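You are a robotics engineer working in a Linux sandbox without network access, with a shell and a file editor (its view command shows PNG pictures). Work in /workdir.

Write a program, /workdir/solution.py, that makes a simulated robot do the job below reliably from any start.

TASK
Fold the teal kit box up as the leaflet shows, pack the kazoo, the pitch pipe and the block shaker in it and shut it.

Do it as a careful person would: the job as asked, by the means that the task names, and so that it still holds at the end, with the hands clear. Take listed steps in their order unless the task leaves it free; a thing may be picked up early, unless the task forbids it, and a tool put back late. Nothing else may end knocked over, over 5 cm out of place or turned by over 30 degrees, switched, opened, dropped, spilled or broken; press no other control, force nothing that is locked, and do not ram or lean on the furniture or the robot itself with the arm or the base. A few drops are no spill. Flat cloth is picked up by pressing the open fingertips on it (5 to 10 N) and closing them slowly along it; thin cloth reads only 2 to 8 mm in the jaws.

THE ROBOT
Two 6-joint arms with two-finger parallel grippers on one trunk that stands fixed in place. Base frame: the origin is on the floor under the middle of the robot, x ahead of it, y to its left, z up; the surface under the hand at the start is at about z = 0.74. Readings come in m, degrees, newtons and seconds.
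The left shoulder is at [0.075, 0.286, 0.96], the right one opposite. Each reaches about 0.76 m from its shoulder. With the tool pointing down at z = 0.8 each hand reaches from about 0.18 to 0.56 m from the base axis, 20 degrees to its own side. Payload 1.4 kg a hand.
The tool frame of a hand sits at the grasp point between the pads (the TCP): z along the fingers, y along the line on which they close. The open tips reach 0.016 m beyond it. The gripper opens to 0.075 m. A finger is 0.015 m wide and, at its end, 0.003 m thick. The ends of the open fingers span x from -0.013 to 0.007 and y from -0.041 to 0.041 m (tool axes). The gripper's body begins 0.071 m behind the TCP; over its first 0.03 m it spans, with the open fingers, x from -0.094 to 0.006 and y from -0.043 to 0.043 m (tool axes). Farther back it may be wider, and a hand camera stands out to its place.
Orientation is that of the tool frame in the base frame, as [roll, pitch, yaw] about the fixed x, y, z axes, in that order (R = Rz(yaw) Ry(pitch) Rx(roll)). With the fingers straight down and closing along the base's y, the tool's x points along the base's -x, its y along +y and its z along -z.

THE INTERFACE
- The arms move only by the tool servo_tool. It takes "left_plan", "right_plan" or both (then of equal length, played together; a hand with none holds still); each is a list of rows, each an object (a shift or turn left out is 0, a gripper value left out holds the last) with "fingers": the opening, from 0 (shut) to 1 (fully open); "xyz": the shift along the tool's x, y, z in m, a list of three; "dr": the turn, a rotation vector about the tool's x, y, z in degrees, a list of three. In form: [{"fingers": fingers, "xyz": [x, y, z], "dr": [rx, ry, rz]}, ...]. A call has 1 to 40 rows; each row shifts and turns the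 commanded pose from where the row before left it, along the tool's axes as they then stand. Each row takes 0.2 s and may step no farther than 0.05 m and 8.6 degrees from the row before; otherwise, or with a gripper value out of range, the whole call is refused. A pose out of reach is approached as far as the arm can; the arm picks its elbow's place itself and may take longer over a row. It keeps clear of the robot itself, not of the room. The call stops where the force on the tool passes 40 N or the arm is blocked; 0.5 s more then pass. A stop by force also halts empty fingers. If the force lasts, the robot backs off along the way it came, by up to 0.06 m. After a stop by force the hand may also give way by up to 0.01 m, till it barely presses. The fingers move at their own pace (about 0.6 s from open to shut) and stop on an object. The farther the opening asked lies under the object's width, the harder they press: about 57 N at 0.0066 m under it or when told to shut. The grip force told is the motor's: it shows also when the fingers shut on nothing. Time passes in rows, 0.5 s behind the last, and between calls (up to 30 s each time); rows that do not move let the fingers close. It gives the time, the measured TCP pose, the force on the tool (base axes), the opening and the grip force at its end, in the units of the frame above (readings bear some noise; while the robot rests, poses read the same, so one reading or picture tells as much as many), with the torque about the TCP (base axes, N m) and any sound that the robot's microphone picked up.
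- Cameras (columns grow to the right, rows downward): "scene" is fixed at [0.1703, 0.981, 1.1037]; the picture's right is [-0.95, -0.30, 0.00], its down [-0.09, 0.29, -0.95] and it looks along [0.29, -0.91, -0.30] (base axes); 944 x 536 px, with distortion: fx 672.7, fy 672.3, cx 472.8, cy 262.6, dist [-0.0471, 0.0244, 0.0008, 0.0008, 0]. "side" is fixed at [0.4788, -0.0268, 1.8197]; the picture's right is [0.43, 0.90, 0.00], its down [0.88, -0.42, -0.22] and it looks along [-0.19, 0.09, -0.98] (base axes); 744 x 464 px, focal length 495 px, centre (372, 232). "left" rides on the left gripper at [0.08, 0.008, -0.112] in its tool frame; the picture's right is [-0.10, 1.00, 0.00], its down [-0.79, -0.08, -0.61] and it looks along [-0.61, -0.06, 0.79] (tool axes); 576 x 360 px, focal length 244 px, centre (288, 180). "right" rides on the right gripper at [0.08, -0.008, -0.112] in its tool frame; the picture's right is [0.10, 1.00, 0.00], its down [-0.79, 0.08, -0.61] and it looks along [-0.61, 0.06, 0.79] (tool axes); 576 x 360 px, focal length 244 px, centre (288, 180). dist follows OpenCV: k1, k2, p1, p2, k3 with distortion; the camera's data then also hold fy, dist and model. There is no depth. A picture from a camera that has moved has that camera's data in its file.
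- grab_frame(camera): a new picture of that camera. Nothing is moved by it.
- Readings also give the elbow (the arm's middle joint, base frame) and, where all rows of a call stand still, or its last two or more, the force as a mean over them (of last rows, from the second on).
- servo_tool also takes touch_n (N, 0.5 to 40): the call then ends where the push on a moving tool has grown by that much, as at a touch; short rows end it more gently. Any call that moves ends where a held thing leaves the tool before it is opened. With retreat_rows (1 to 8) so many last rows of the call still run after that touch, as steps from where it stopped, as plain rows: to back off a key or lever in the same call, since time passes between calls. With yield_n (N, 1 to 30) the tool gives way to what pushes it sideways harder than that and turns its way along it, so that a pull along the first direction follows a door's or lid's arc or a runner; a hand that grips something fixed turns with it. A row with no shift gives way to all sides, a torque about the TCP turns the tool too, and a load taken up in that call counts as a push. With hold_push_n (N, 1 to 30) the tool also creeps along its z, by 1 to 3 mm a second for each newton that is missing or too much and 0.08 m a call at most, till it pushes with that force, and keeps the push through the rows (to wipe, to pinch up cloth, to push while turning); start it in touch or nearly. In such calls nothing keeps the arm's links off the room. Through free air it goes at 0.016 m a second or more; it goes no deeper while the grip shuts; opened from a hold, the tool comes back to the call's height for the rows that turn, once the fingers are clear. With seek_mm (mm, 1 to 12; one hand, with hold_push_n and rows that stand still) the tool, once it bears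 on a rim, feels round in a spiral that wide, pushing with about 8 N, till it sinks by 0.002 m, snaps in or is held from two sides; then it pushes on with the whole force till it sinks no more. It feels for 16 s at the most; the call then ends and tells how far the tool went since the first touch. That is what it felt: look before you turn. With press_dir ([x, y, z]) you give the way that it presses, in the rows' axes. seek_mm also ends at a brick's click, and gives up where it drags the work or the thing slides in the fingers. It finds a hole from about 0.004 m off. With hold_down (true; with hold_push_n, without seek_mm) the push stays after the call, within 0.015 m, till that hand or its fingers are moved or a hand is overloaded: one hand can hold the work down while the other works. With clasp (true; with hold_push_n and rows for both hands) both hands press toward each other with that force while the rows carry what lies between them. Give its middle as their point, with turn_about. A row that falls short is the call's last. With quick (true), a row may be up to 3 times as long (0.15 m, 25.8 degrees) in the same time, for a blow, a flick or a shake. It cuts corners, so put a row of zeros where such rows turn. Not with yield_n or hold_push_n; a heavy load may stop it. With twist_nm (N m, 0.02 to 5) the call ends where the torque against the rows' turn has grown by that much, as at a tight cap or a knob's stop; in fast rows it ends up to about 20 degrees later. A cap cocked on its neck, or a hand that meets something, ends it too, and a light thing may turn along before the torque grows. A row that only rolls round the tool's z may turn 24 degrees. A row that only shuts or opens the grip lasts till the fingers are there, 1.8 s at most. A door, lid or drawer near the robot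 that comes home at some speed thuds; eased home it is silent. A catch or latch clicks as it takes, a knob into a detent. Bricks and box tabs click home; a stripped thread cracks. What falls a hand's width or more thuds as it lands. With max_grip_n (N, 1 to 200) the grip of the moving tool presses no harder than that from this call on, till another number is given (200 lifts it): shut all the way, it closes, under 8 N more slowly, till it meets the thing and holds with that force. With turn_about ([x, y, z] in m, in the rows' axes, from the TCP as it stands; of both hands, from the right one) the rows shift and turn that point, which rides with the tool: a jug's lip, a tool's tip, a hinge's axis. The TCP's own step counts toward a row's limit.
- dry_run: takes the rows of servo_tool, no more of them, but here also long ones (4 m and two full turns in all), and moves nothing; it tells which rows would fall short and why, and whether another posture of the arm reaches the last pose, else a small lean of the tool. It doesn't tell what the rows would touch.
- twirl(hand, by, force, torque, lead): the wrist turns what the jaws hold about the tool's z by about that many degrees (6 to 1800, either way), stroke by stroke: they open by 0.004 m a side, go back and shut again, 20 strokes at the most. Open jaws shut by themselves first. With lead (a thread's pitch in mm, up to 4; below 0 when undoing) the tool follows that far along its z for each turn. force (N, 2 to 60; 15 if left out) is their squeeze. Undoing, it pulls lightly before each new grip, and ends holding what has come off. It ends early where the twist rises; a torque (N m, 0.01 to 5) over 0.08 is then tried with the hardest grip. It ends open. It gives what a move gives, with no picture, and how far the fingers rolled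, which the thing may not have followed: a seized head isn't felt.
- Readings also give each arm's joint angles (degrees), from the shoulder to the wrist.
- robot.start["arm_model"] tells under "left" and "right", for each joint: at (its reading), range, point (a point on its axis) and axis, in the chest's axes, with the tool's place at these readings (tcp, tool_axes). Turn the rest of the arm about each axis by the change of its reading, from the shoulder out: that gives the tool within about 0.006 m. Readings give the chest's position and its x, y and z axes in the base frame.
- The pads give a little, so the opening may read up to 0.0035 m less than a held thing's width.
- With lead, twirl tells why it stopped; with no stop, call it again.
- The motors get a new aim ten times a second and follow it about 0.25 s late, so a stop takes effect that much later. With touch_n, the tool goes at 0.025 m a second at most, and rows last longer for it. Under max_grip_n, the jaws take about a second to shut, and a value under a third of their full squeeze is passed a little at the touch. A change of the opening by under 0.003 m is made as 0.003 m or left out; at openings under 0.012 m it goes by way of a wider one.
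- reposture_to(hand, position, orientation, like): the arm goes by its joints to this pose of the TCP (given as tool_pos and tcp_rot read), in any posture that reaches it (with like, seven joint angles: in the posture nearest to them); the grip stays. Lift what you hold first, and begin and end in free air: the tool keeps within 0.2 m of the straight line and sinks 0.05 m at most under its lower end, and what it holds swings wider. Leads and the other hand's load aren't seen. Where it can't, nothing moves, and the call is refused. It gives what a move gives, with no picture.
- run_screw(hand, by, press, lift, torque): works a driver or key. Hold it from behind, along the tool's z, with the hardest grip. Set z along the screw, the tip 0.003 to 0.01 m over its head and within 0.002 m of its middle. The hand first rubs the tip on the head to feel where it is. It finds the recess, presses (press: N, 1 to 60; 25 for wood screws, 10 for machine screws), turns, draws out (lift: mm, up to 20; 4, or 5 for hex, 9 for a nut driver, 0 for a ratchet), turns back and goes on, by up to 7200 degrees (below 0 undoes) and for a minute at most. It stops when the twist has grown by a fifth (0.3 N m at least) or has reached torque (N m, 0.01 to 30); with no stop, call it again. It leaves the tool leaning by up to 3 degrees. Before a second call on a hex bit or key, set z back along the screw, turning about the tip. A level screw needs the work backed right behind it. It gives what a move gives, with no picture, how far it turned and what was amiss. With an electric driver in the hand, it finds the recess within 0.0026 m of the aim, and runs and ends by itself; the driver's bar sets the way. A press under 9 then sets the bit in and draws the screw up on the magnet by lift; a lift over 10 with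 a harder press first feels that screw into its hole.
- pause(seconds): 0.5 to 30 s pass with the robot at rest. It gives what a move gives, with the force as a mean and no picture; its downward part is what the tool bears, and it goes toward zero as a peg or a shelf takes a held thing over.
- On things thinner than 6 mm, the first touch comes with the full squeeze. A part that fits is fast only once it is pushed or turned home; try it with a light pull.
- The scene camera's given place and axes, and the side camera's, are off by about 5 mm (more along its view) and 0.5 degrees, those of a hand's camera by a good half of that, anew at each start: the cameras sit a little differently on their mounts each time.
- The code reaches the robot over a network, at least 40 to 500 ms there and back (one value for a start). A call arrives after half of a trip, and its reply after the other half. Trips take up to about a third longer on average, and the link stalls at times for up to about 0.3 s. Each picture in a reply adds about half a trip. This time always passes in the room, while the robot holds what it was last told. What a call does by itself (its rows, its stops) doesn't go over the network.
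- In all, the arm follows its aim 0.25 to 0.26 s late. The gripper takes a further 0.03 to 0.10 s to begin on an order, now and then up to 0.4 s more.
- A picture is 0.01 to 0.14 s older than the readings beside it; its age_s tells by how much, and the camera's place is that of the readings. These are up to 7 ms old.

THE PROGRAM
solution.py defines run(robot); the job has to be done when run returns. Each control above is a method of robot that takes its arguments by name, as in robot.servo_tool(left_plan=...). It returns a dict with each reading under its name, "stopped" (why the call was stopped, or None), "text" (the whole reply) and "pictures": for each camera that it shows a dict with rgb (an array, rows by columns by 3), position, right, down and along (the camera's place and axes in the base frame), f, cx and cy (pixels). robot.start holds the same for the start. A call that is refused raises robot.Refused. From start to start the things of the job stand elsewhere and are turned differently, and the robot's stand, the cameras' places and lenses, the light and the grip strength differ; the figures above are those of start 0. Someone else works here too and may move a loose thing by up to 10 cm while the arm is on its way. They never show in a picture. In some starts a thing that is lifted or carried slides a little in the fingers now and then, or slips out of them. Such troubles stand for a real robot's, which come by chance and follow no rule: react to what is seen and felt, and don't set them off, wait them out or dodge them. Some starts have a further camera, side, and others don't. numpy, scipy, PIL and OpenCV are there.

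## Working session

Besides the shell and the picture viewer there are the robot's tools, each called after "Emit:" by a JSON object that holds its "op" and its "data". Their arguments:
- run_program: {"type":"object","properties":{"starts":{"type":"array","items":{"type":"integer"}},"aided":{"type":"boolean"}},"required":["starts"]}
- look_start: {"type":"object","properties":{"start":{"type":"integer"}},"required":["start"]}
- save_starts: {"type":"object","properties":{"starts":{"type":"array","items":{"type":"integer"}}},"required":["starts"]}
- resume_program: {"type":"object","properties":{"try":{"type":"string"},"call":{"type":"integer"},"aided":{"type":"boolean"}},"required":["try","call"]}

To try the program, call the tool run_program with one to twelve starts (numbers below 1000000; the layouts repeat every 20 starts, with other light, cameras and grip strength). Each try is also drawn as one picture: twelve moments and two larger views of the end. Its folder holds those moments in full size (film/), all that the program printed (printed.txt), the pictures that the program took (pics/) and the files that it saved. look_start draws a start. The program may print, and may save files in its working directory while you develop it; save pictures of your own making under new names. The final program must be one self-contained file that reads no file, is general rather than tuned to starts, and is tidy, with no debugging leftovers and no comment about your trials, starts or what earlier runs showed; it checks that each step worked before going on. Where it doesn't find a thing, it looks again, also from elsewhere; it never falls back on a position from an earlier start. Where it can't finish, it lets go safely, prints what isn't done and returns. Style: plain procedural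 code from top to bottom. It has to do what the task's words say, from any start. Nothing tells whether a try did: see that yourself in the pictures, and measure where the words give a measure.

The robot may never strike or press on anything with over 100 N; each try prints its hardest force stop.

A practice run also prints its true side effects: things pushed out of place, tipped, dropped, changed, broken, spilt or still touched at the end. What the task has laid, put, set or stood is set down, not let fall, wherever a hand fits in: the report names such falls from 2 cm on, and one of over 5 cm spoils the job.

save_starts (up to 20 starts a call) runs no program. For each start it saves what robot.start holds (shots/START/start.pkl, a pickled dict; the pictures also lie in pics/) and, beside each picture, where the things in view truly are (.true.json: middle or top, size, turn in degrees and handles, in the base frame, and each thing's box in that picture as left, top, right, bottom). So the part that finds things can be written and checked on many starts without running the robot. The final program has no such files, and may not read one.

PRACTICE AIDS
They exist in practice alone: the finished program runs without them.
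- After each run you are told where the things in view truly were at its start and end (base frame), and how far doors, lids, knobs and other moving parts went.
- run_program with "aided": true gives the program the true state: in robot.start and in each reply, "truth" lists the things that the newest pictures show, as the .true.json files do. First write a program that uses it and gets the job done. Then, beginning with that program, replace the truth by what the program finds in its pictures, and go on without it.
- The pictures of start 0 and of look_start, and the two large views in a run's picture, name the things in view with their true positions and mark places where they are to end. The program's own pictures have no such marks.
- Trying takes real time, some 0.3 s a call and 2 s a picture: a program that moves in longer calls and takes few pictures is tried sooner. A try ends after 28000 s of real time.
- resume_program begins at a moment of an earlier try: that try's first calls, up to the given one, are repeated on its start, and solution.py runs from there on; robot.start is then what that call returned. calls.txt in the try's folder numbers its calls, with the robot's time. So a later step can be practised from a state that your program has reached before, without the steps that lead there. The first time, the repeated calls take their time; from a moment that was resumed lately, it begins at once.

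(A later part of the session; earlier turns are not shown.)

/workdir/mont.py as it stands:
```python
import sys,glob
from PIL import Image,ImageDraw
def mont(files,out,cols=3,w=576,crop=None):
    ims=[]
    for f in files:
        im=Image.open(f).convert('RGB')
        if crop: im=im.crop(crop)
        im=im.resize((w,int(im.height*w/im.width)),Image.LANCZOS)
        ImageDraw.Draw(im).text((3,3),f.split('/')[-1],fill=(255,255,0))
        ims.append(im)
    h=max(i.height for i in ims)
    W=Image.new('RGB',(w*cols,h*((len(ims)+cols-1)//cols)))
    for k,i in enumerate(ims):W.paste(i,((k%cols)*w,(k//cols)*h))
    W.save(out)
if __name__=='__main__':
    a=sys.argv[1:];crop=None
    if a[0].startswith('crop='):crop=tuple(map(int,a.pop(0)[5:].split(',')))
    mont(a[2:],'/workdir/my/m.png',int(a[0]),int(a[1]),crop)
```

View /workdir/my/m.png

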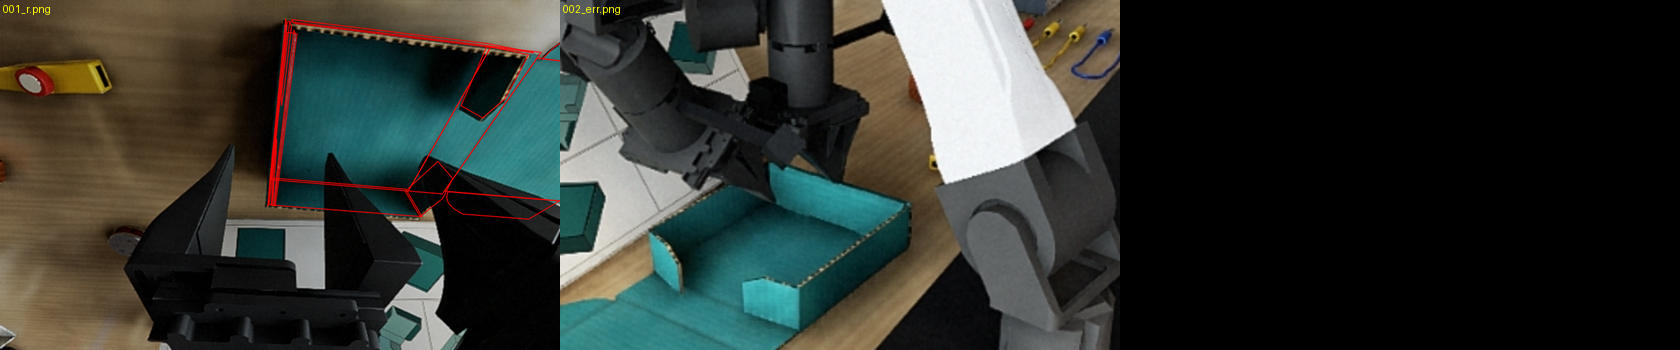

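```bash
cd /workdir && ls && wc -l src/*.py && cat build.sh last.sh
```

```text
build.sh
cal1.py
cal2.py
dev0.py
exp.py
hand1.py
kin0.py
lag.py
last.sh
lay.py
mont.py
my
off.py
pics
reach.py
rect.py
rmap.py
runs
shots
solution.py
src
start0
tab.py
tab2.py
tab3.py
tips.py
top.py
vis0.py
  245 src/a_core.py
  256 src/b_vis.py
  186 src/d_fold.py
   93 src/z_dev.py
  780 total
#!/bin/sh
# usage: build.sh < experiment ; dev build
cd /workdir; cat src/[a-y]_*.py src/z_dev.py - > solution.py; python3 -c "import solution"
#!/bin/sh
# last.sh [cols] [w]: print log of newest run, montage of its v/ pictures
rm -f /workdir/my/m.png; d=$(ls -dt /workdir/runs/* | head -1); echo $d; cat $d/log.txt; ls $d/v/*.png >/dev/null 2>&1 && python3 /workdir/mont.py ${1:-3} ${2:-512} $d/v/*.png
```

```bash
cd /workdir && cat src/a_core.py
```

```text
import numpy as np
import cv2
from scipy.ndimage import map_coordinates
from scipy.spatial.transform import Rotation

HANDS = ('left', 'right')
MM = 0.001
TABLE_Z = 0.74
JOINTS = [0, 1, 3, 4, 5, 6]                               # the six real joints among the seven readings
FRICTION_LAG = np.array([0.28, 0.7, 0.55, 0.3, 0.4, 0.5])  # degrees by which a moving joint trails its aim
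STIFFNESS = np.array([70, 68, 70, 16, 10, 10.0])          # N m per radian by which a joint is held off its aim
SAG = np.array([0, 0.05, 0.1, 0.25, 0.03, 0])             # degrees of unread give per N m of weight
TIP = np.array([0, 0, 0.018])                             # fingertip in the tool frame

# What the program knows. est holds, per hand, six joint offsets (degrees) and the camera's
# shift (mm) and turn (degrees) on its mount, and then the box's x, y (mm) and yaw (degrees).
S = {}
CAL = {'left': slice(0, 12), 'right': slice(12, 24)}
BOX = slice(24, 27)


class Failed(Exception):
    """A step could not be done."""


# ---------------------------------------------------------------- geometry

def turn(v):
    """Rotation matrix of a rotation vector given in degrees."""
    return cv2.Rodrigues(np.radians(np.asarray(v, float)))[0]


def turn_of(R):
    """Rotation vector, in degrees, of a rotation matrix."""
    return Rotation.from_matrix(R).as_rotvec(degrees=True)


def unit(v):
    v = np.asarray(v, float)
    return v / np.linalg.norm(v)


def aim(yaw, lean=(0, 0)):
    """Tool orientation: fingers down, camera looking towards yaw, then turned about x and y by lean."""
    return turn([lean[0], lean[1], 0]) @ turn([0, 0, yaw]) @ np.diag([-1.0, 1, -1])


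def box_frame(est=None):
    """Origin (middle of the box's floor, on the table) and axes of the box; its +y points to the lid."""
    x, y, yaw = (S['est'] if est is None else est)[BOX]
    return np.array([x * MM, y * MM, TABLE_Z]), turn([0, 0, yaw])


def at(xyz, R, fingers=None, push=(0, 0, 0)):
    """A waypoint from the fingertips' place (mm), orientation, opening (mm) and push (N) in the box's frame."""
    origin, axes = box_frame()
    return origin + axes @ np.asarray(xyz, float) * MM, axes @ R, fingers, axes @ push


# ---------------------------------------------------------------- arms

def load_arm(start, hand):
    model = start['arm_model'][hand]
    chest, axes = np.array(start['chest position']), np.array(start['chest axes']).T
    return {'at': np.array(model['at'])[JOINTS], 'range': np.array(model['range'])[JOINTS],
            'point': np.array(model['point'])[JOINTS] @ axes.T + chest,
            'axis': np.array([axes @ unit(model['axis'][j]) for j in JOINTS]),
            'tcp': axes @ model['tcp'] + chest,
            'R': Rotation.from_matrix(axes @ np.array(model['tool_axes']).T).as_matrix()}


def forward(hand, q):
    """TCP position and orientation, and the joints' points and axes, at the joint angles q."""
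    arm = S['arm'][hand]
    R, t, points, axes = np.eye(3), np.zeros(3), [], []
    for point, axis, angle in zip(arm['point'], arm['axis'], q - arm['at']):
        points.append(R @ point + t)
        axes.append(R @ axis)
        Q = turn(axis * angle)
        t, R = R @ (point - Q @ point) + t, R @ Q
    return R @ arm['tcp'] + t, R @ arm['R'], np.array(points), np.array(axes)


def inverse(hand, p, R, q, limits=None):
    """Joint angles near q for a TCP pose, and by how much (m) they miss it."""
    limits = S['arm'][hand]['range'] + [-2, 2] if limits is None else limits
    q = np.array(q, float)
    for _ in range(40):
        here, axes_here, points, axes = forward(hand, q)
        miss = np.r_[p - here, 0.1 * np.radians(turn_of(R @ axes_here.T))]
        if np.linalg.norm(miss) < 2e-5:
            break
        J = np.r_[np.cross(axes, here - points).T, 0.1 * axes.T]
        step = np.degrees(np.linalg.solve(J.T @ J + 1e-5 * np.eye(6), J.T @ miss))
        q = np.clip(q + step * min(1, 15 / (abs(step).max() + 1e-9)), limits[:, 0], limits[:, 1])
    return q, np.linalg.norm(miss)


def offsets(hand, q, est=None):
    """True joint angles less the read ones: a fixed part and the give under the arm's weight."""
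    p, R, points, axes = forward(hand, q)
    weights = [((points[1] + points[2]) / 2, 13, 2), ((points[2] + points[3]) / 2, 10, 3),
               (points[4], 5, 4), (p + R @ [-0.044, 0, -0.12], 10, 6)]
    torque = np.zeros(6)
    for where, newtons, joints in weights:
        arms = where - points[:joints]
        torque[:joints] += newtons * (arms[:, 0] * axes[:joints, 1] - arms[:, 1] * axes[:joints, 0])
    return (S['est'] if est is None else est)[CAL[hand]][:6] + SAG * torque


def read_pose(hand):
    reply = S['reply']
    return (np.array(reply[hand + '_tool_pos']),
            Rotation.from_euler('xyz', reply[hand + '_tcp_rot'], degrees=True).as_matrix())


def read_joints(hand):
    return inverse(hand, *read_pose(hand), np.array(S['reply'][hand + '_joint angles'])[JOINTS])[0]


def tip_pose(hand):
    """Where the fingertips truly are, in the base frame."""
    q = read_joints(hand)
    p, R = forward(hand, q + offsets(hand, q))[:2]
    return p + R @ TIP, R


def tip_in_box(hand):
    origin, axes = box_frame()
    return (tip_pose(hand)[0] - origin) @ axes / MM


def joints_for(hand, p, R, q):
    """The joint readings at which the fingertips truly have this pose."""
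    shift = offsets(hand, q)
    true, miss = inverse(hand, p - R @ TIP, R, q + shift, S['arm'][hand]['range'] + shift[:, None] + [1.5, -1.5])
    return true - offsets(hand, true), miss


def take_up(hand):
    """Start counting the hand's commands from where it stands."""
    q = read_joints(hand)
    S['hand'][hand] = {'command': read_pose(hand), 'goal': tip_pose(hand), 'push': np.zeros(3), 'q': q,
                       'lead': np.zeros(6), 'trim': np.zeros(6)}


def begin(robot):
    S.update(robot=robot, reply=robot.start, hand={}, est=np.zeros(27), angles={},
             arm={hand: load_arm(robot.start, hand) for hand in HANDS})
    spread = [1.0, 1.5, 1.8, 2.2, 2.2, 3.5, 3, 3, 3, 0.3, 0.3, 0.3]
    S['cov'] = np.diag(np.square(spread + spread + [30, 30, 8.0]))
    for hand in HANDS:
        take_up(hand)


def row_to(hand, q, fingers):
    """The row that takes the hand's command to the joint angles q."""
    state = S['hand'][hand]
    p0, R0 = state['command']
    p, R = forward(hand, q)[:2]
    row = {'xyz': (R0.T @ (p - p0)).tolist(), 'dr': turn_of(R0.T @ R).tolist()}
    if fingers is not None:
        row['fingers'] = float(np.clip(fingers / 75, 0, 1))
    state['command'] = p, R
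    return row


def step_to(hand, q, fingers, push):
    """The row to the joint angles q, with each joint aimed ahead by what friction and the push hold it back."""
    state = S['hand'][hand]
    p, R, points, axes = forward(hand, q + offsets(hand, q))
    give = np.degrees(np.cross(axes, p + R @ TIP - points) @ push / STIFFNESS)
    state['lead'] = np.clip(state['lead'] + (q - state['q']) / 0.2, -1, 1)
    state.update(q=q, goal=(p + R @ TIP, R), push=push)
    return row_to(hand, q + FRICTION_LAG * state['lead'] + state['trim'] + give, fingers)


def solve(hand, poses):
    """Joint angles and openings along these fingertip poses."""
    q, path = S['hand'][hand]['q'], []
    for p, R, fingers, push in poses:
        q, miss = joints_for(hand, p, R, q)
        if miss > 0.004:
            raise Failed(f'the {hand} hand cannot reach {p.round(3).tolist()}')
        path.append((q, fingers, push))
    return path


def play(paths, grip=None):
    """Send joint paths of equal length, 40 rows to a call."""
    for first in range(0, len(next(iter(paths.values()))), 40):
        send({hand: [step_to(hand, *row) for row in path[first:first + 40]] for hand, path in paths.items()}, grip)


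def travel(hand, *waypoints):
    """Go through free air by the joints."""
    q0, path = S['hand'][hand]['q'], []
    for q, fingers, push in solve(hand, waypoints):
        n = int(np.ceil(max(np.linalg.norm((q - q0) * [1.2, 1.2, 1, 0, 0, 0]) / 3.5, abs(q - q0).sum() / 8, abs(q - q0).max() / 5.5, 0.1)))
        path += [(q0 + (q - q0) * i / n, fingers, push) for i in range(1, n + 1)]
        q0 = q
    play({hand: path})


def move(step=30, angle=6, rest=0, grip=None, **paths):
    """Move one hand or both together through waypoints (position, orientation, opening in mm or None)."""
    legs = max(len(path) for path in paths.values())
    last = {hand: (*S['hand'][hand]['goal'], S['hand'][hand]['push']) for hand in paths}
    poses = {hand: [] for hand in paths}
    for k in range(legs):
        ends = {hand: path[min(k, len(path) - 1)] for hand, path in paths.items()}
        turns = {hand: turn_of(last[hand][1].T @ ends[hand][1]) for hand in paths}
        n = int(np.ceil(max(max(np.linalg.norm(ends[hand][0] - last[hand][0]) / MM / step,
                                np.linalg.norm(turns[hand]) / angle,
                                np.linalg.norm(ends[hand][3] - last[hand][2]) / 5, 0.1) for hand in paths)))
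        for hand, (p, R, fingers, push) in ends.items():
            p0, R0, push0 = last[hand]
            poses[hand] += [(p0 + (p - p0) * s, R0 @ turn(turns[hand] * s), fingers, push0 + (push - push0) * s)
                            for s in np.arange(1, n + 1) / n]
            last[hand] = p, R, push
    play({hand: solve(hand, poses[hand] + poses[hand][-1:] * rest) for hand in paths}, grip)


def send(rows, grip=None):
    limit = {} if grip is None else {'max_grip_n': grip}
    S['reply'] = reply = S['robot'].servo_tool(**{hand + '_plan': plan for hand, plan in rows.items()}, **limit)
    if reply['stopped'] or 'out of reach' in reply['text']:
        for hand in rows:
            take_up(hand)
        raise Failed(f"a move was cut short: {reply['stopped'] or [l for l in reply['text'].splitlines() if 'reach' in l]}")


def settle(hand, within=0.8, tries=3):
    """In free air, trim the command till the fingertips stand at their goal."""
    state = S['hand'][hand]
    extra = np.zeros(6)
    for _ in range(tries):
        if np.linalg.norm(tip_pose(hand)[0] - state['goal'][0]) < within * MM:
            break
        error = state['q'] - read_joints(hand)
        off = abs(error) > 0.06
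        back = off & (state['lead'] * error < 0.5 * abs(error))
        extra = np.where(back, 0, extra + np.where(off, error, 0))
        state['lead'] = np.where(off, np.sign(error), state['lead'])
        send({hand: [row_to(hand, state['q'] + FRICTION_LAG * state['lead'] + state['trim'] + extra, None)]})
```

```bash
cd /workdir && cat src/b_vis.py src/d_fold.py
```

```text
# ---------------------------------------------------------------- the box's shape

def both_halves(half):
    return half + [(-x, y) for x, y in half[::-1]]


def mirrored(outline):
    return [(-x, y) for x, y in outline[::-1]]


CARD = 3.0
SIDE = [(81.5, -83.2), (126.6, -83.2), (126.6, 83.2), (81.5, 83.2)]
FRONT_EAR = [(84.5, -83.2), (84.5, -140.8), (114.5, -140.8), (125.6, -121), (125.6, -83.2)]
BACK_EAR = [(84.5, 83.2), (125.6, 83.2), (125.6, 114), (114.5, 134), (84.5, 134)]
WING = [(77, 136.5), (86, 139.5), (96, 147.5), (105, 160), (113.5, 178), (113.5, 274), (77, 288)]
# Each panel of the flat blank, in mm: the panel that it hangs on, a point and the axis of its crease, its outline.
PANELS = {
    'floor': (None, (0, 0), (0, 0), both_halves([(81.5, -86.5), (81.5, 86.5)])),
    'near side': ('floor', (-81.5, 0), (0, 1), mirrored(SIDE)),
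    'far side': ('floor', (81.5, 0), (0, -1), SIDE),
    'near front ear': ('near side', (0, -83.2), (-1, 0), mirrored(FRONT_EAR)),
    'far front ear': ('far side', (0, -83.2), (-1, 0), FRONT_EAR),
    'near back ear': ('near side', (0, 83.2), (1, 0), mirrored(BACK_EAR)),
    'far back ear': ('far side', (0, 83.2), (1, 0), BACK_EAR),
    'front wall': ('floor', (0, -86.5), (-1, 0), both_halves([(83, -131.7), (83, -86.5)])),
    'wall top': ('front wall', (0, -131.7), (-1, 0), both_halves([(79, -138.4), (79, -131.7)])),
    'inner wall': ('wall top', (0, -138.4), (-1, 0), both_halves(
        [(27.5, -180.8), (29.5, -183.4), (60.5, -183.4), (62.5, -180.8), (76.5, -180.8), (79, -138.4)])),
    'back wall': ('floor', (0, 86.5), (1, 0), both_halves([(81.5, 86.5), (81.5, 131.6)])),
    'lid': ('back wall', (0, 131.6), (1, 0), both_halves([(77, 131.6), (77, 295.2)])),
    'near wing': ('lid', (-77, 0), (0, 1), mirrored(WING)),
    'far wing': ('lid', (77, 0), (0, -1), WING),
    'lid flap': ('lid', (0, 295.2), (1, 0), both_halves([(72.5, 295.2), (60, 331.2)])),
}


def panel_frames(angles):
    """For each panel the rotation and shift that take it from the flat blank to its folded place."""
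    frames = {}
    for name, (parent, point, axis, _) in PANELS.items():
        R0, t0 = frames.get(parent, (np.eye(3), np.array([0, 0, CARD / 2])))
        R, p = turn(np.array([*axis, 0]) * angles.get(name, 0)), np.array([*point, 0])
        frames[name] = R0 @ R, R0 @ (p - R @ p) + t0
    return frames


def on_panel(name, xyz, angles=None):
    """Where a point of the flat blank (z from the card's middle) stands in the box's frame."""
    R, t = panel_frames(S['angles'] if angles is None else angles)[name]
    return np.asarray(xyz, float) @ R.T + t


def rim_samples(spacing=4.0):
    """Points along every panel's outline, with the outline's direction and the panel's number."""
    points, ways, owners = [], [], []
    for number, panel in enumerate(PANELS.values()):
        outline = np.array(panel[3], float)
        for a, b in zip(outline, np.roll(outline, -1, 0)):
            n = int(np.linalg.norm(b - a) / spacing)
            for i in range(n):
                points.append([*(a + (b - a) * (i + 0.5) / n), 0])
                ways.append([*unit(b - a), 0])
                owners.append(number)
    return np.array(points), np.array(ways), np.array(owners)


RIM, RIM_WAY, RIM_OWNER = rim_samples()


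# ---------------------------------------------------------------- pictures

def camera_axes(picture):
    return Rotation.from_matrix(np.array([picture['right'], picture['down'], picture['along']]).T).as_matrix()


def project(picture, p, R, points):
    """Pixels of points for a camera at p with the axes R."""
    q = (points - p) @ R
    xy = q[..., :2] / np.maximum(q[..., 2:], 1e-6)
    if 'dist' in picture:
        k1, k2 = picture['dist'][:2]
        r2 = np.minimum((xy ** 2).sum(-1, keepdims=True), 1.5)
        xy = xy * (1 + k1 * r2 + k2 * r2 ** 2)
    return xy * [picture['f'], picture.get('fy', picture['f'])] + [picture['cx'] - 0.5, picture['cy'] - 0.5]


def sample(image, pixels):
    return map_coordinates(image, [pixels[..., 1], pixels[..., 0]], order=1, mode='nearest')


def tealness(rgb):
    """How far each pixel leans to teal: in grey levels, and as a share of its brightness."""
    r, g, b = cv2.GaussianBlur(rgb.astype(np.float32), (0, 0), 0.7).transpose(2, 0, 1)
    return (g + b) / 2 - r, 2 * (np.minimum(g, b) - r) / (g + b + 30)


def grab(hand):
    """A picture of a hand's camera, with the joint readings and the camera's nominal place on the hand."""
    picture = dict(S['robot'].grab_frame(camera=hand)['pictures'][hand])
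    p, R = read_pose(hand)
    picture.update(hand=hand, q=read_joints(hand), gap=S['reply'][hand + '_finger_gap'] / MM,
                   mount=(R.T @ (picture['position'] - p), R.T @ camera_axes(picture)))
    return picture


def camera_on_hand(picture, est):
    cal = est[CAL[picture['hand']]]
    return picture['mount'][0] + cal[6:9] * MM, turn(cal[9:12]) @ picture['mount'][1]


def camera_pose(picture, est=None):
    """True place (m) and axes of a hand's camera in the base frame."""
    est = S['est'] if est is None else est
    hand, q = picture['hand'], picture['q']
    p, R = forward(hand, q + offsets(hand, q, est))[:2]
    shift, axes = camera_on_hand(picture, est)
    return p + R @ shift, R @ axes


def camera_in_box(picture, est=None):
    p, R = camera_pose(picture, est)
    origin, axes = box_frame(est)
    return (p - origin) @ axes / MM, axes.T @ R


def slopes(function):
    """Jacobian of a function of the estimate."""
    value = function(S['est'])
    return np.array([(function(S['est'] + 0.01 * e) - value) / 0.01 for e in np.eye(len(S['est']))]).T


def find_tip(rgb, near, half=20, zoom=4):
    """Pixel of a fingertip's apex: the top of the grey finger against the coloured card."""
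    u, v = np.round(near).astype(int) - half
    patch = cv2.resize(rgb[v:v + 2 * half, u:u + 2 * half].astype(np.float32), None, fx=zoom, fy=zoom,
                       interpolation=cv2.INTER_CUBIC)
    colour = patch[..., 1:].mean(2) - patch[..., 0]
    card = np.median(colour[:6 * zoom])
    count, labels, stats, _ = cv2.connectedComponentsWithStats((colour < card / 2).astype(np.uint8))
    if card < 25 or count < 2:
        return None
    finger = 1 + np.argmax(stats[1:, 4] * (stats[1:, 1] + stats[1:, 3] == len(patch)))
    top = stats[finger, 1]
    columns = np.nonzero(labels[top:top + 2 * zoom] == finger)[1]
    if top < 3 or np.ptp(columns) > 8 * zoom:
        return None
    return np.array([u + (columns.mean() + 0.5) / zoom, v + top / zoom]) - 0.5


def learn_mount(picture):
    """Correct the camera's place on the hand by where the open fingertips show."""
    half = (picture['gap'] / 2 + 1.5) * MM
    apexes = np.array([[0.0065, -half, 0.015], [0.0065, half, 0.015]])

    def expected(est):
        return project(picture, *camera_on_hand(picture, est), apexes).ravel()

    seen = [find_tip(picture['rgb'], pixel) for pixel in expected(S['est']).reshape(2, 2)]
    if any(pixel is None for pixel in seen):
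        return False
    J, surprise = slopes(expected), np.ravel(seen) - expected(S['est'])
    spread = J @ S['cov'] @ J.T + 0.4 ** 2 * np.eye(4)
    if surprise @ np.linalg.solve(spread, surprise) > 25:
        return False
    gain = S['cov'] @ J.T @ np.linalg.inv(spread)
    S['est'] = S['est'] + gain @ surprise
    S['cov'] = S['cov'] - gain @ J @ S['cov']
    return True


def outline_matches(picture, maps, p, R, angles, reach):
    """Points of the box's silhouette, their normals in the picture, and how far along these the teal ends."""
    level, share = maps
    height, width = level.shape
    points, ways = np.zeros_like(RIM), np.zeros_like(RIM)
    covered = np.zeros((height, width), np.uint8)
    for number, (name, (A, t)) in enumerate(panel_frames(angles).items()):
        face = np.sign((p - t) @ A[:, 2]) * CARD / 2 * A[:, 2] + t
        mine = RIM_OWNER == number
        points[mine], ways[mine] = RIM[mine] @ A.T + face, RIM_WAY[mine] @ A.T * np.sign((p - t) @ A[:, 2])
        corners = np.array(PANELS[name][3]) @ A[:, :2].T + face
        cv2.fillPoly(covered, [np.clip(project(picture, p, R, corners) * 8, -1e5, 1e5).astype(np.int32)], 1, shift=3)
    pixels = project(picture, p, R, points)
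    along = project(picture, p, R, points + 0.1 * ways) - pixels
    normals = np.c_[-along[:, 1], along[:, 0]] / (np.linalg.norm(along, axis=1, keepdims=True) + 1e-12)
    keep = (pixels > 3).all(1) & (pixels < [width - 4, height - 4]).all(1) & ((points - p) @ R[:, 2] > 20)
    for distance in (2.5, 5):
        keep &= sample(covered.astype(np.float32), pixels + distance * normals) < 0.1
    points, pixels, normals, owners = points[keep], pixels[keep], normals[keep], RIM_OWNER[keep]
    steps = np.arange(-reach - 3, reach + 3.01, 0.5)
    lines = pixels[:, None] + steps[None, :, None] * normals[:, None]
    levels, shares, reds = sample(level, lines), sample(share, lines), sample(picture['rgb'][..., 0].astype(np.float32), lines)
    drop = levels[:, 4:-8] - levels[:, 8:-4]
    score = drop * ((shares[:, :-12] > 0.25) & (shares[:, 12:] < 0.12) & (reds[:, 12:] > 70))
    score *= np.exp(-0.5 * (steps[6:-6] / reach) ** 2)
    rows, best = np.arange(len(score)), np.clip(score.argmax(1), 1, score.shape[1] - 2)
    a, b, c = drop[rows, best - 1], drop[rows, best], drop[rows, best + 1]
    shifts = steps[6:-6][best] + 0.5 * np.clip(0.5 * (a - c) / np.minimum(a - 2 * b + c, -1e-3), -1, 1)
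    found = score[rows, best] > 8
    return points[found], normals[found], shifts[found], owners[found]


def fit_box(picture, free=None):
    """Fit the box's silhouette in a hand's picture, and correct the estimate and the free crease angles."""
    free = free or {}
    p0, R0 = camera_in_box(picture)

    def view(est):
        p, R = camera_in_box(picture, est)
        return np.r_[p, turn_of(R @ R0.T)]

    H = slopes(view)
    view_cov = H @ S['cov'] @ H.T + np.diag(np.square([1.2, 1.2, 0.8, 0.2, 0.2, 0.2]))
    prior = np.diag(np.r_[np.zeros(6), 1 / np.square(list(free.values()))])
    prior[:6, :6] = np.linalg.inv(view_cov)
    maps, x = tealness(picture['rgb']), np.zeros(6 + len(free))
    for reach in (40, 30, 20, 12, 8, 5, 4, 3, 3):
        p, R = p0 + x[:3], turn(x[3:6]) @ R0
        angles = {**S['angles'], **{name: S['angles'].get(name, 0) + d for name, d in zip(free, x[6:])}}
        points, normals, shifts, owners = outline_matches(picture, maps, p, R, angles, reach)
        if len(points) < 20:
            return 0
        motions = [-np.tile(e, (len(points), 1)) for e in np.eye(3)]
        motions += [-np.radians(np.cross(e, points - p)) for e in np.eye(3)]
        frames = panel_frames(angles)
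        for name in free:
            A, t = frames[name]
            moves = np.array([hangs_on(other, name) for other in PANELS])[owners]
            motions.append(np.radians(np.cross(A[:, :2] @ PANELS[name][2], points - A[:, :2] @ PANELS[name][1] - t)) * moves[:, None])
        pixels = project(picture, p, R, points)
        J = np.array([((project(picture, p, R, points + 0.01 * m) - pixels) * normals).sum(1) / 0.01 for m in motions]).T
        scale, change = max(0.6, reach / 4), np.zeros(len(x))
        for k in range(5):
            weights = (1 / (1 + ((shifts - J @ change) / scale) ** 2) ** 2 if k else np.full(len(J), 0.25)) / (2 * scale) ** 2
            information = J.T @ (J * weights[:, None]) + prior
            change = np.linalg.solve(information, J.T @ (weights * shifts) - prior @ x)
        x += change
    good = int((abs(shifts - J @ change) < 1).sum())
    S['fit'] = (p0 + x[:3], turn(x[3:6]) @ R0, good, len(J), x)
    if good < 50 or good < 0.5 * len(J):
        return 0
    gain = S['cov'] @ H.T @ prior[:6, :6]
    S['est'] = S['est'] + gain @ x[:6]
    S['cov'] = S['cov'] - gain @ (view_cov - np.linalg.inv(information)[:6, :6]) @ gain.T
    S['angles'].update({name: S['angles'].get(name, 0) + d for name, d in zip(free, x[6:])})
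    return good


def hangs_on(panel, crease):
    return panel is not None and (panel == crease or hangs_on(PANELS[panel][0], crease))


def box_may_have_moved(mm, degrees):
    S['cov'][BOX, BOX] += np.diag(np.square([mm, mm, degrees]))


# ---------------------------------------------------------------- folding

UP = np.array([0, 0, 1.0])
STANDS = 76          # degrees at which a well creased flap stays; the card springs back from anything more
# Flaps that one hand raises from the table: the crease that it works at, and the middle of the flap's free edge.
FLAPS = {'near side': ('near side', (-126.6, 0)), 'far side': ('far side', (126.6, 0)),
         'inner wall': ('wall top', (-10, -180.8)), 'wall top': ('front wall', (-10, -138.4)), 'lid flap': ('lid flap', (0, 331.2)),
         'near wing': ('near wing', (-113.5, 226)), 'far wing': ('far wing', (113.5, 226))}


def angle(*names):
    return sum(S['angles'].get(name, 0) for name in names)


def pinch(hand, name, yaw, inside, roll, last_gap=None, seconds=0):
    """Pin the panel with one fingertip, inside mm from the flap's crease, and raise the flap with the other.

    The outer pad takes the flap's edge and the hand rolls about the inner fingertip. With last_gap the
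    fingers then close that far, which lays the flap over, and keep it so for some seconds.
    """
    crease, middle = FLAPS[name]
    axis = np.array([*PANELS[crease][2], 0.0])
    inward = np.cross(axis, UP)
    tip = np.array([*middle, 2.0])
    tip += inward * ((np.array([*PANELS[crease][1], 0]) - tip) @ inward + inside)
    edge = on_panel(name, (*middle, -CARD / 2))
    span = (tip - edge) @ inward
    wide = min(75, max(span, inside) + 7)
    press, free = (0, 0, -P['N']), (0, 0, 0)

    def pose(rolled, gap, z=0, push=press, order=None):
        Q = turn(axis * rolled)
        return at(tip + z * UP - Q @ inward * gap / 2, Q @ aim(yaw), gap if order is None else order, push)

    def note(tag):
        y = box_frame()[1].T @ tip_pose(hand)[1][:, 1]; y *= np.sign(y @ inward); r = -np.degrees(np.arcsin(y[2]))
        e = on_panel(name, (*middle, -CARD / 2), true_angles()); g = S['reply'][hand + '_finger_gap'] * 1000
        xi = e @ inward + (g - (e[2] - 3) * np.sin(np.radians(r))) / np.cos(np.radians(r))
        say(f'   {tag} roll {r:.1f} a {xi - np.array([*PANELS[crease][1], 0]) @ inward:.1f}/{inside:.0f} s {(e[2] - 3) * np.cos(np.radians(r)) - (xi - e @ inward) * np.sin(np.radians(r)):.1f}', [hand])

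    move(step=15, **{hand: [pose(-3, wide, edge[2] + 20, free), pose(-3, wide, 7, free)]})
    settle(hand)
    move(step=4, **{hand: [pose(-2.5, wide, 0, free), pose(-2.5, wide)]})
    if last_gap is None:
        shrink = np.radians(roll) * (edge[2] + 0.2 * inside) * inside / (span - inside + 8)
        order = span - shrink - 9
        move(grip=P['G'], rest=2, **{hand: [pose(-2.5, span, order=order)]})
        note('closed')
        move(angle=3, **{hand: [pose(-4.5, span, order=order)] * (2 if edge[2] < 5 else 0) + [pose(roll * s, span - shrink * s ** 1.5, order=order) for s in (0.25, 0.5, 0.75, 1)]})
    else:
        move(grip=14, angle=4, step=1.6, rest=1, **{hand: [pose(-2, span), pose(-2, span - 9), pose(roll, max(span - 20, last_gap)), pose(roll, last_gap)]})
    if seconds:
        S['reply'] = S['robot'].pause(seconds=seconds)
    note(f'r{roll} g{last_gap}')
    move(step=15, **{hand: [pose(roll, wide), pose(0, wide), pose(0, wide, 0, free), pose(0, wide, 65, free)]})


P = {'N': 26, 'G': 6}


def raise_flap(hand, name, yaw, goal=STANDS):
    """Work a flap up, stroke by stroke, till it stays at the goal's angle."""
    crease, middle = FLAPS[name]
    creases = list(dict.fromkeys([crease, name]))
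    length = abs(np.cross([*PANELS[crease][2], 0], UP)[:2] @ (np.array(middle) - PANELS[crease][1]))
    for _ in range(9):
        box_may_have_moved(3, 0.7)
        n = fit_box(grab(hand), {c: 20 / len(creases) for c in creases})
        now = angle(*creases)
        say(f'{name} seen {now:.1f} n{n}/{S["fit"][3]}', [])
        room = 68 - length * np.cos(np.radians(now))
        if now >= goal:
            return
        if now < 41:
            pinch(hand, name, yaw, min(18 if now < 6 else 28, room), 32, seconds=4)
            expected = 20 if now < 6 else now + 15
        elif now < 60:
            pinch(hand, name, yaw, min(room, 0.75 * length), 29, 0.45 * length, 4)
            expected = 70
        else:
            pinch(hand, name, yaw, min(room, 0.95 * length), 29, 0.55 * length, 12)
            expected = 79
        S['angles'].update({c: expected / len(creases) for c in creases})
    raise Failed(f'the {name} does not stay up')


def hold_down(hand, xy, R, newtons=12):
    travel(hand, at((*xy, 75), R, 0))
    move(step=20, **{hand: [at((*xy, 12), R, 0)]})
    move(step=4, **{hand: [at((*xy, 2), R, 0), at((*xy, 2), R, 0, (0, 0, -newtons))]})


def close_on(hand, newtons):
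    """Shut the fingers with this force, and tell the opening (mm) at which they stop."""
    for _ in range(3):
        before = S['reply'][hand + '_finger_gap']
        send({hand: [{'fingers': 0}]}, newtons)
        if abs(S['reply'][hand + '_finger_gap'] - before) < 0.0005:
            break
    return S['reply'][hand + '_finger_gap'] / MM


def lift(hand, height=75):
    """Take the push off and go straight up till the fingertips are this high."""
    p, R = S['hand'][hand]['goal']
    move(step=15, **{hand: [(p, R, None, np.zeros(3)), (np.r_[p[:2], TABLE_Z + height * MM], R, None, np.zeros(3))]})


def within_reach(hand, waypoints, R):
    """The orientation R, leant towards the arm's base as little as lets it reach all the waypoints' places."""
    places = [waypoint[0] for waypoint in waypoints]
    out = unit([*(np.mean(places, 0) - S['arm'][hand]['point'][0])[:2], 0])
    for lean in range(0, 70, 4):
        spare = turn(np.cross(out, UP) * (lean - 5)) @ R
        if all(joints_for(hand, p, spare, S['hand'][hand]['q'])[1] < 0.0005 for p in places):
            return turn(np.cross(out, UP) * lean) @ R
    raise Failed(f'the {hand} hand cannot reach {places[0].round(3).tolist()}')


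def fold_ear(hand, name, yaw):
    """Sweep an ear round with the shut fingers, well past its place, and keep it there till it sets."""
    across, along = np.sign(np.mean(PANELS[name][3], 0))
    radius = np.ptp(np.array(PANELS[name][3])[:, 1]) - 19

    def spot(degrees, clear=0, above=0):
        point = (across * (81.5 + 18), PANELS[name][1][1] + along * radius, -8 - clear)
        return at(on_panel(name, point, {**S['angles'], name: degrees}) + above * UP, aim(yaw), 0)

    start = angle(name)
    R = within_reach(hand, [spot(start, 22, 50), spot(90), spot(140)], spot(0)[1])
    log('   lean', np.degrees(np.arccos(-R[2, 2])))

    def pose(*where):
        return spot(*where)[0], R, 0, np.zeros(3)

    travel(hand, pose(start, 22, 50))
    move(step=10, **{hand: [pose(start, 22)]})
    move(step=6, **{hand: [pose(degrees) for degrees in np.linspace(start, 145, 15)]})
    S['reply'] = S['robot'].pause(seconds=12)
    say(f'   ear {name}', [hand])
    move(step=10, **{hand: [pose(degrees) for degrees in (125, 110, 95, 80)] + [pose(72, 5)]})
    lift(hand)
    S['angles'][name] = 78


def note2(hand, tag):
    y = box_frame()[1].T @ tip_pose(hand)[1][:, 1]; g = S['reply'][hand + '_finger_gap'] * 500
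    say(f'{tag} O {(tip_in_box(hand) - y * g)[1:]} I {(tip_in_box(hand) + y * g)[1:]} g{2 * g:.0f} lean {np.degrees(np.arcsin(y[2])):.0f}', [])


def pull_front_wall(hand):
    """Take the inner wall by its faces, pull the front wall upright by it, and keep it so till the crease sets."""
    def pose(wall, bent, gap=0, depth=30, push=(0, 0)):
        folded = {'front wall': wall, 'wall top': 0.85 * bent, 'inner wall': 0.15 * bent}
        return at(on_panel('inner wall', (-15, -180.8 + depth, 0), folded), aim(0, (90 - wall - bent, 0)), gap, (0, *push))

    bent = angle('wall top', 'inner wall')
    travel(hand, pose(0, bent, 45, -25))
    move(step=10, **{hand: [pose(0, bent, 45)]})
    settle(hand)
    close_on(hand, 30); note2(hand, 'gripped')
    move(step=5, **{hand: [pose(90 * s, bent * (1 - s), push=(5 * s, 3 - 2 * s)) for s in np.linspace(0.125, 1, 8)]})
    S['reply'] = S['robot'].pause(seconds=8); note2(hand, 'pulled')
    move(step=8, **{hand: [pose(70, 20), pose(52, 38), pose(52, 38, 45), pose(52, 38, 45), pose(52, 38, 45, -20)]})
    note2(hand, 'let go')


def roll_inner_wall(hand):
    """Push the inner wall over with one finger, bring the other up behind the front wall, and squeeze."""
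    def pose(y, z, lean, gap, push=(0, 0), order=None):
        R = aim(0, (lean, 0))
        return at(np.array([-15, y, z]) - R[:, 1] * gap / 2, R, gap if order is None else order, (0, *push))

    move(step=12, **{hand: [pose(-145, 112, 15, 45), pose(-140, 66, 15, 45)]})
    move(step=5, angle=3, **{hand: [pose(-115, 68, 15, 50, (1, 0)), pose(-90, 74, 15, 50, (2, 0)), pose(-68, 70, 12, 50, (2, -1)), pose(-57, 57, 6, 50, (2, -3)), pose(-53, 42, 0, 50, (1, -5))]})
    for k, p in enumerate([(-53, 28, 0, 46, (0, -6)), (-64, 22, 0, 23, (0, -6)), (-64, 20, 0, 34, (0, -6)), (-68, 18, 0, 19, (0, -5)), (-68, 17, 0, 29, (0, -4)), (-69, 18, -3, 19, (0, -1))]):
        move(step=4, angle=3, grip=200, rest=1, **{hand: [pose(*p)]}); note2(hand, str(p))
    dump('half')
    for k, p in enumerate([(-72, 19, -3, 17, (0, 0), 8), (-74, 20, 0, 15, (0, 0), 8), (-75, 21, 5, 13, (0, 0), 6), (-76, 21, 10, 12, (0, 0), 6), (-77, 21, 5, 11, (0, 0), 6), (-78, 20, 0, 10, (0, 0), 5), (-78, 19, -4, 10, (0, -3), 5)]):
        move(step=4, angle=2, grip=30, rest=2, **{hand: [pose(*p)]}); note2(hand, str(p))
    close_on(hand, 55); note2(hand, 'squeeze'); shot(hand, 'sq')
    S['reply'] = S['robot'].pause(seconds=5)
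    move(rest=2, **{hand: [pose(-78, 18, 0, 10, order=60)]}); say('open', [hand])
    lift(hand, 100); shot(hand, 'up'); say('up', [hand])
```

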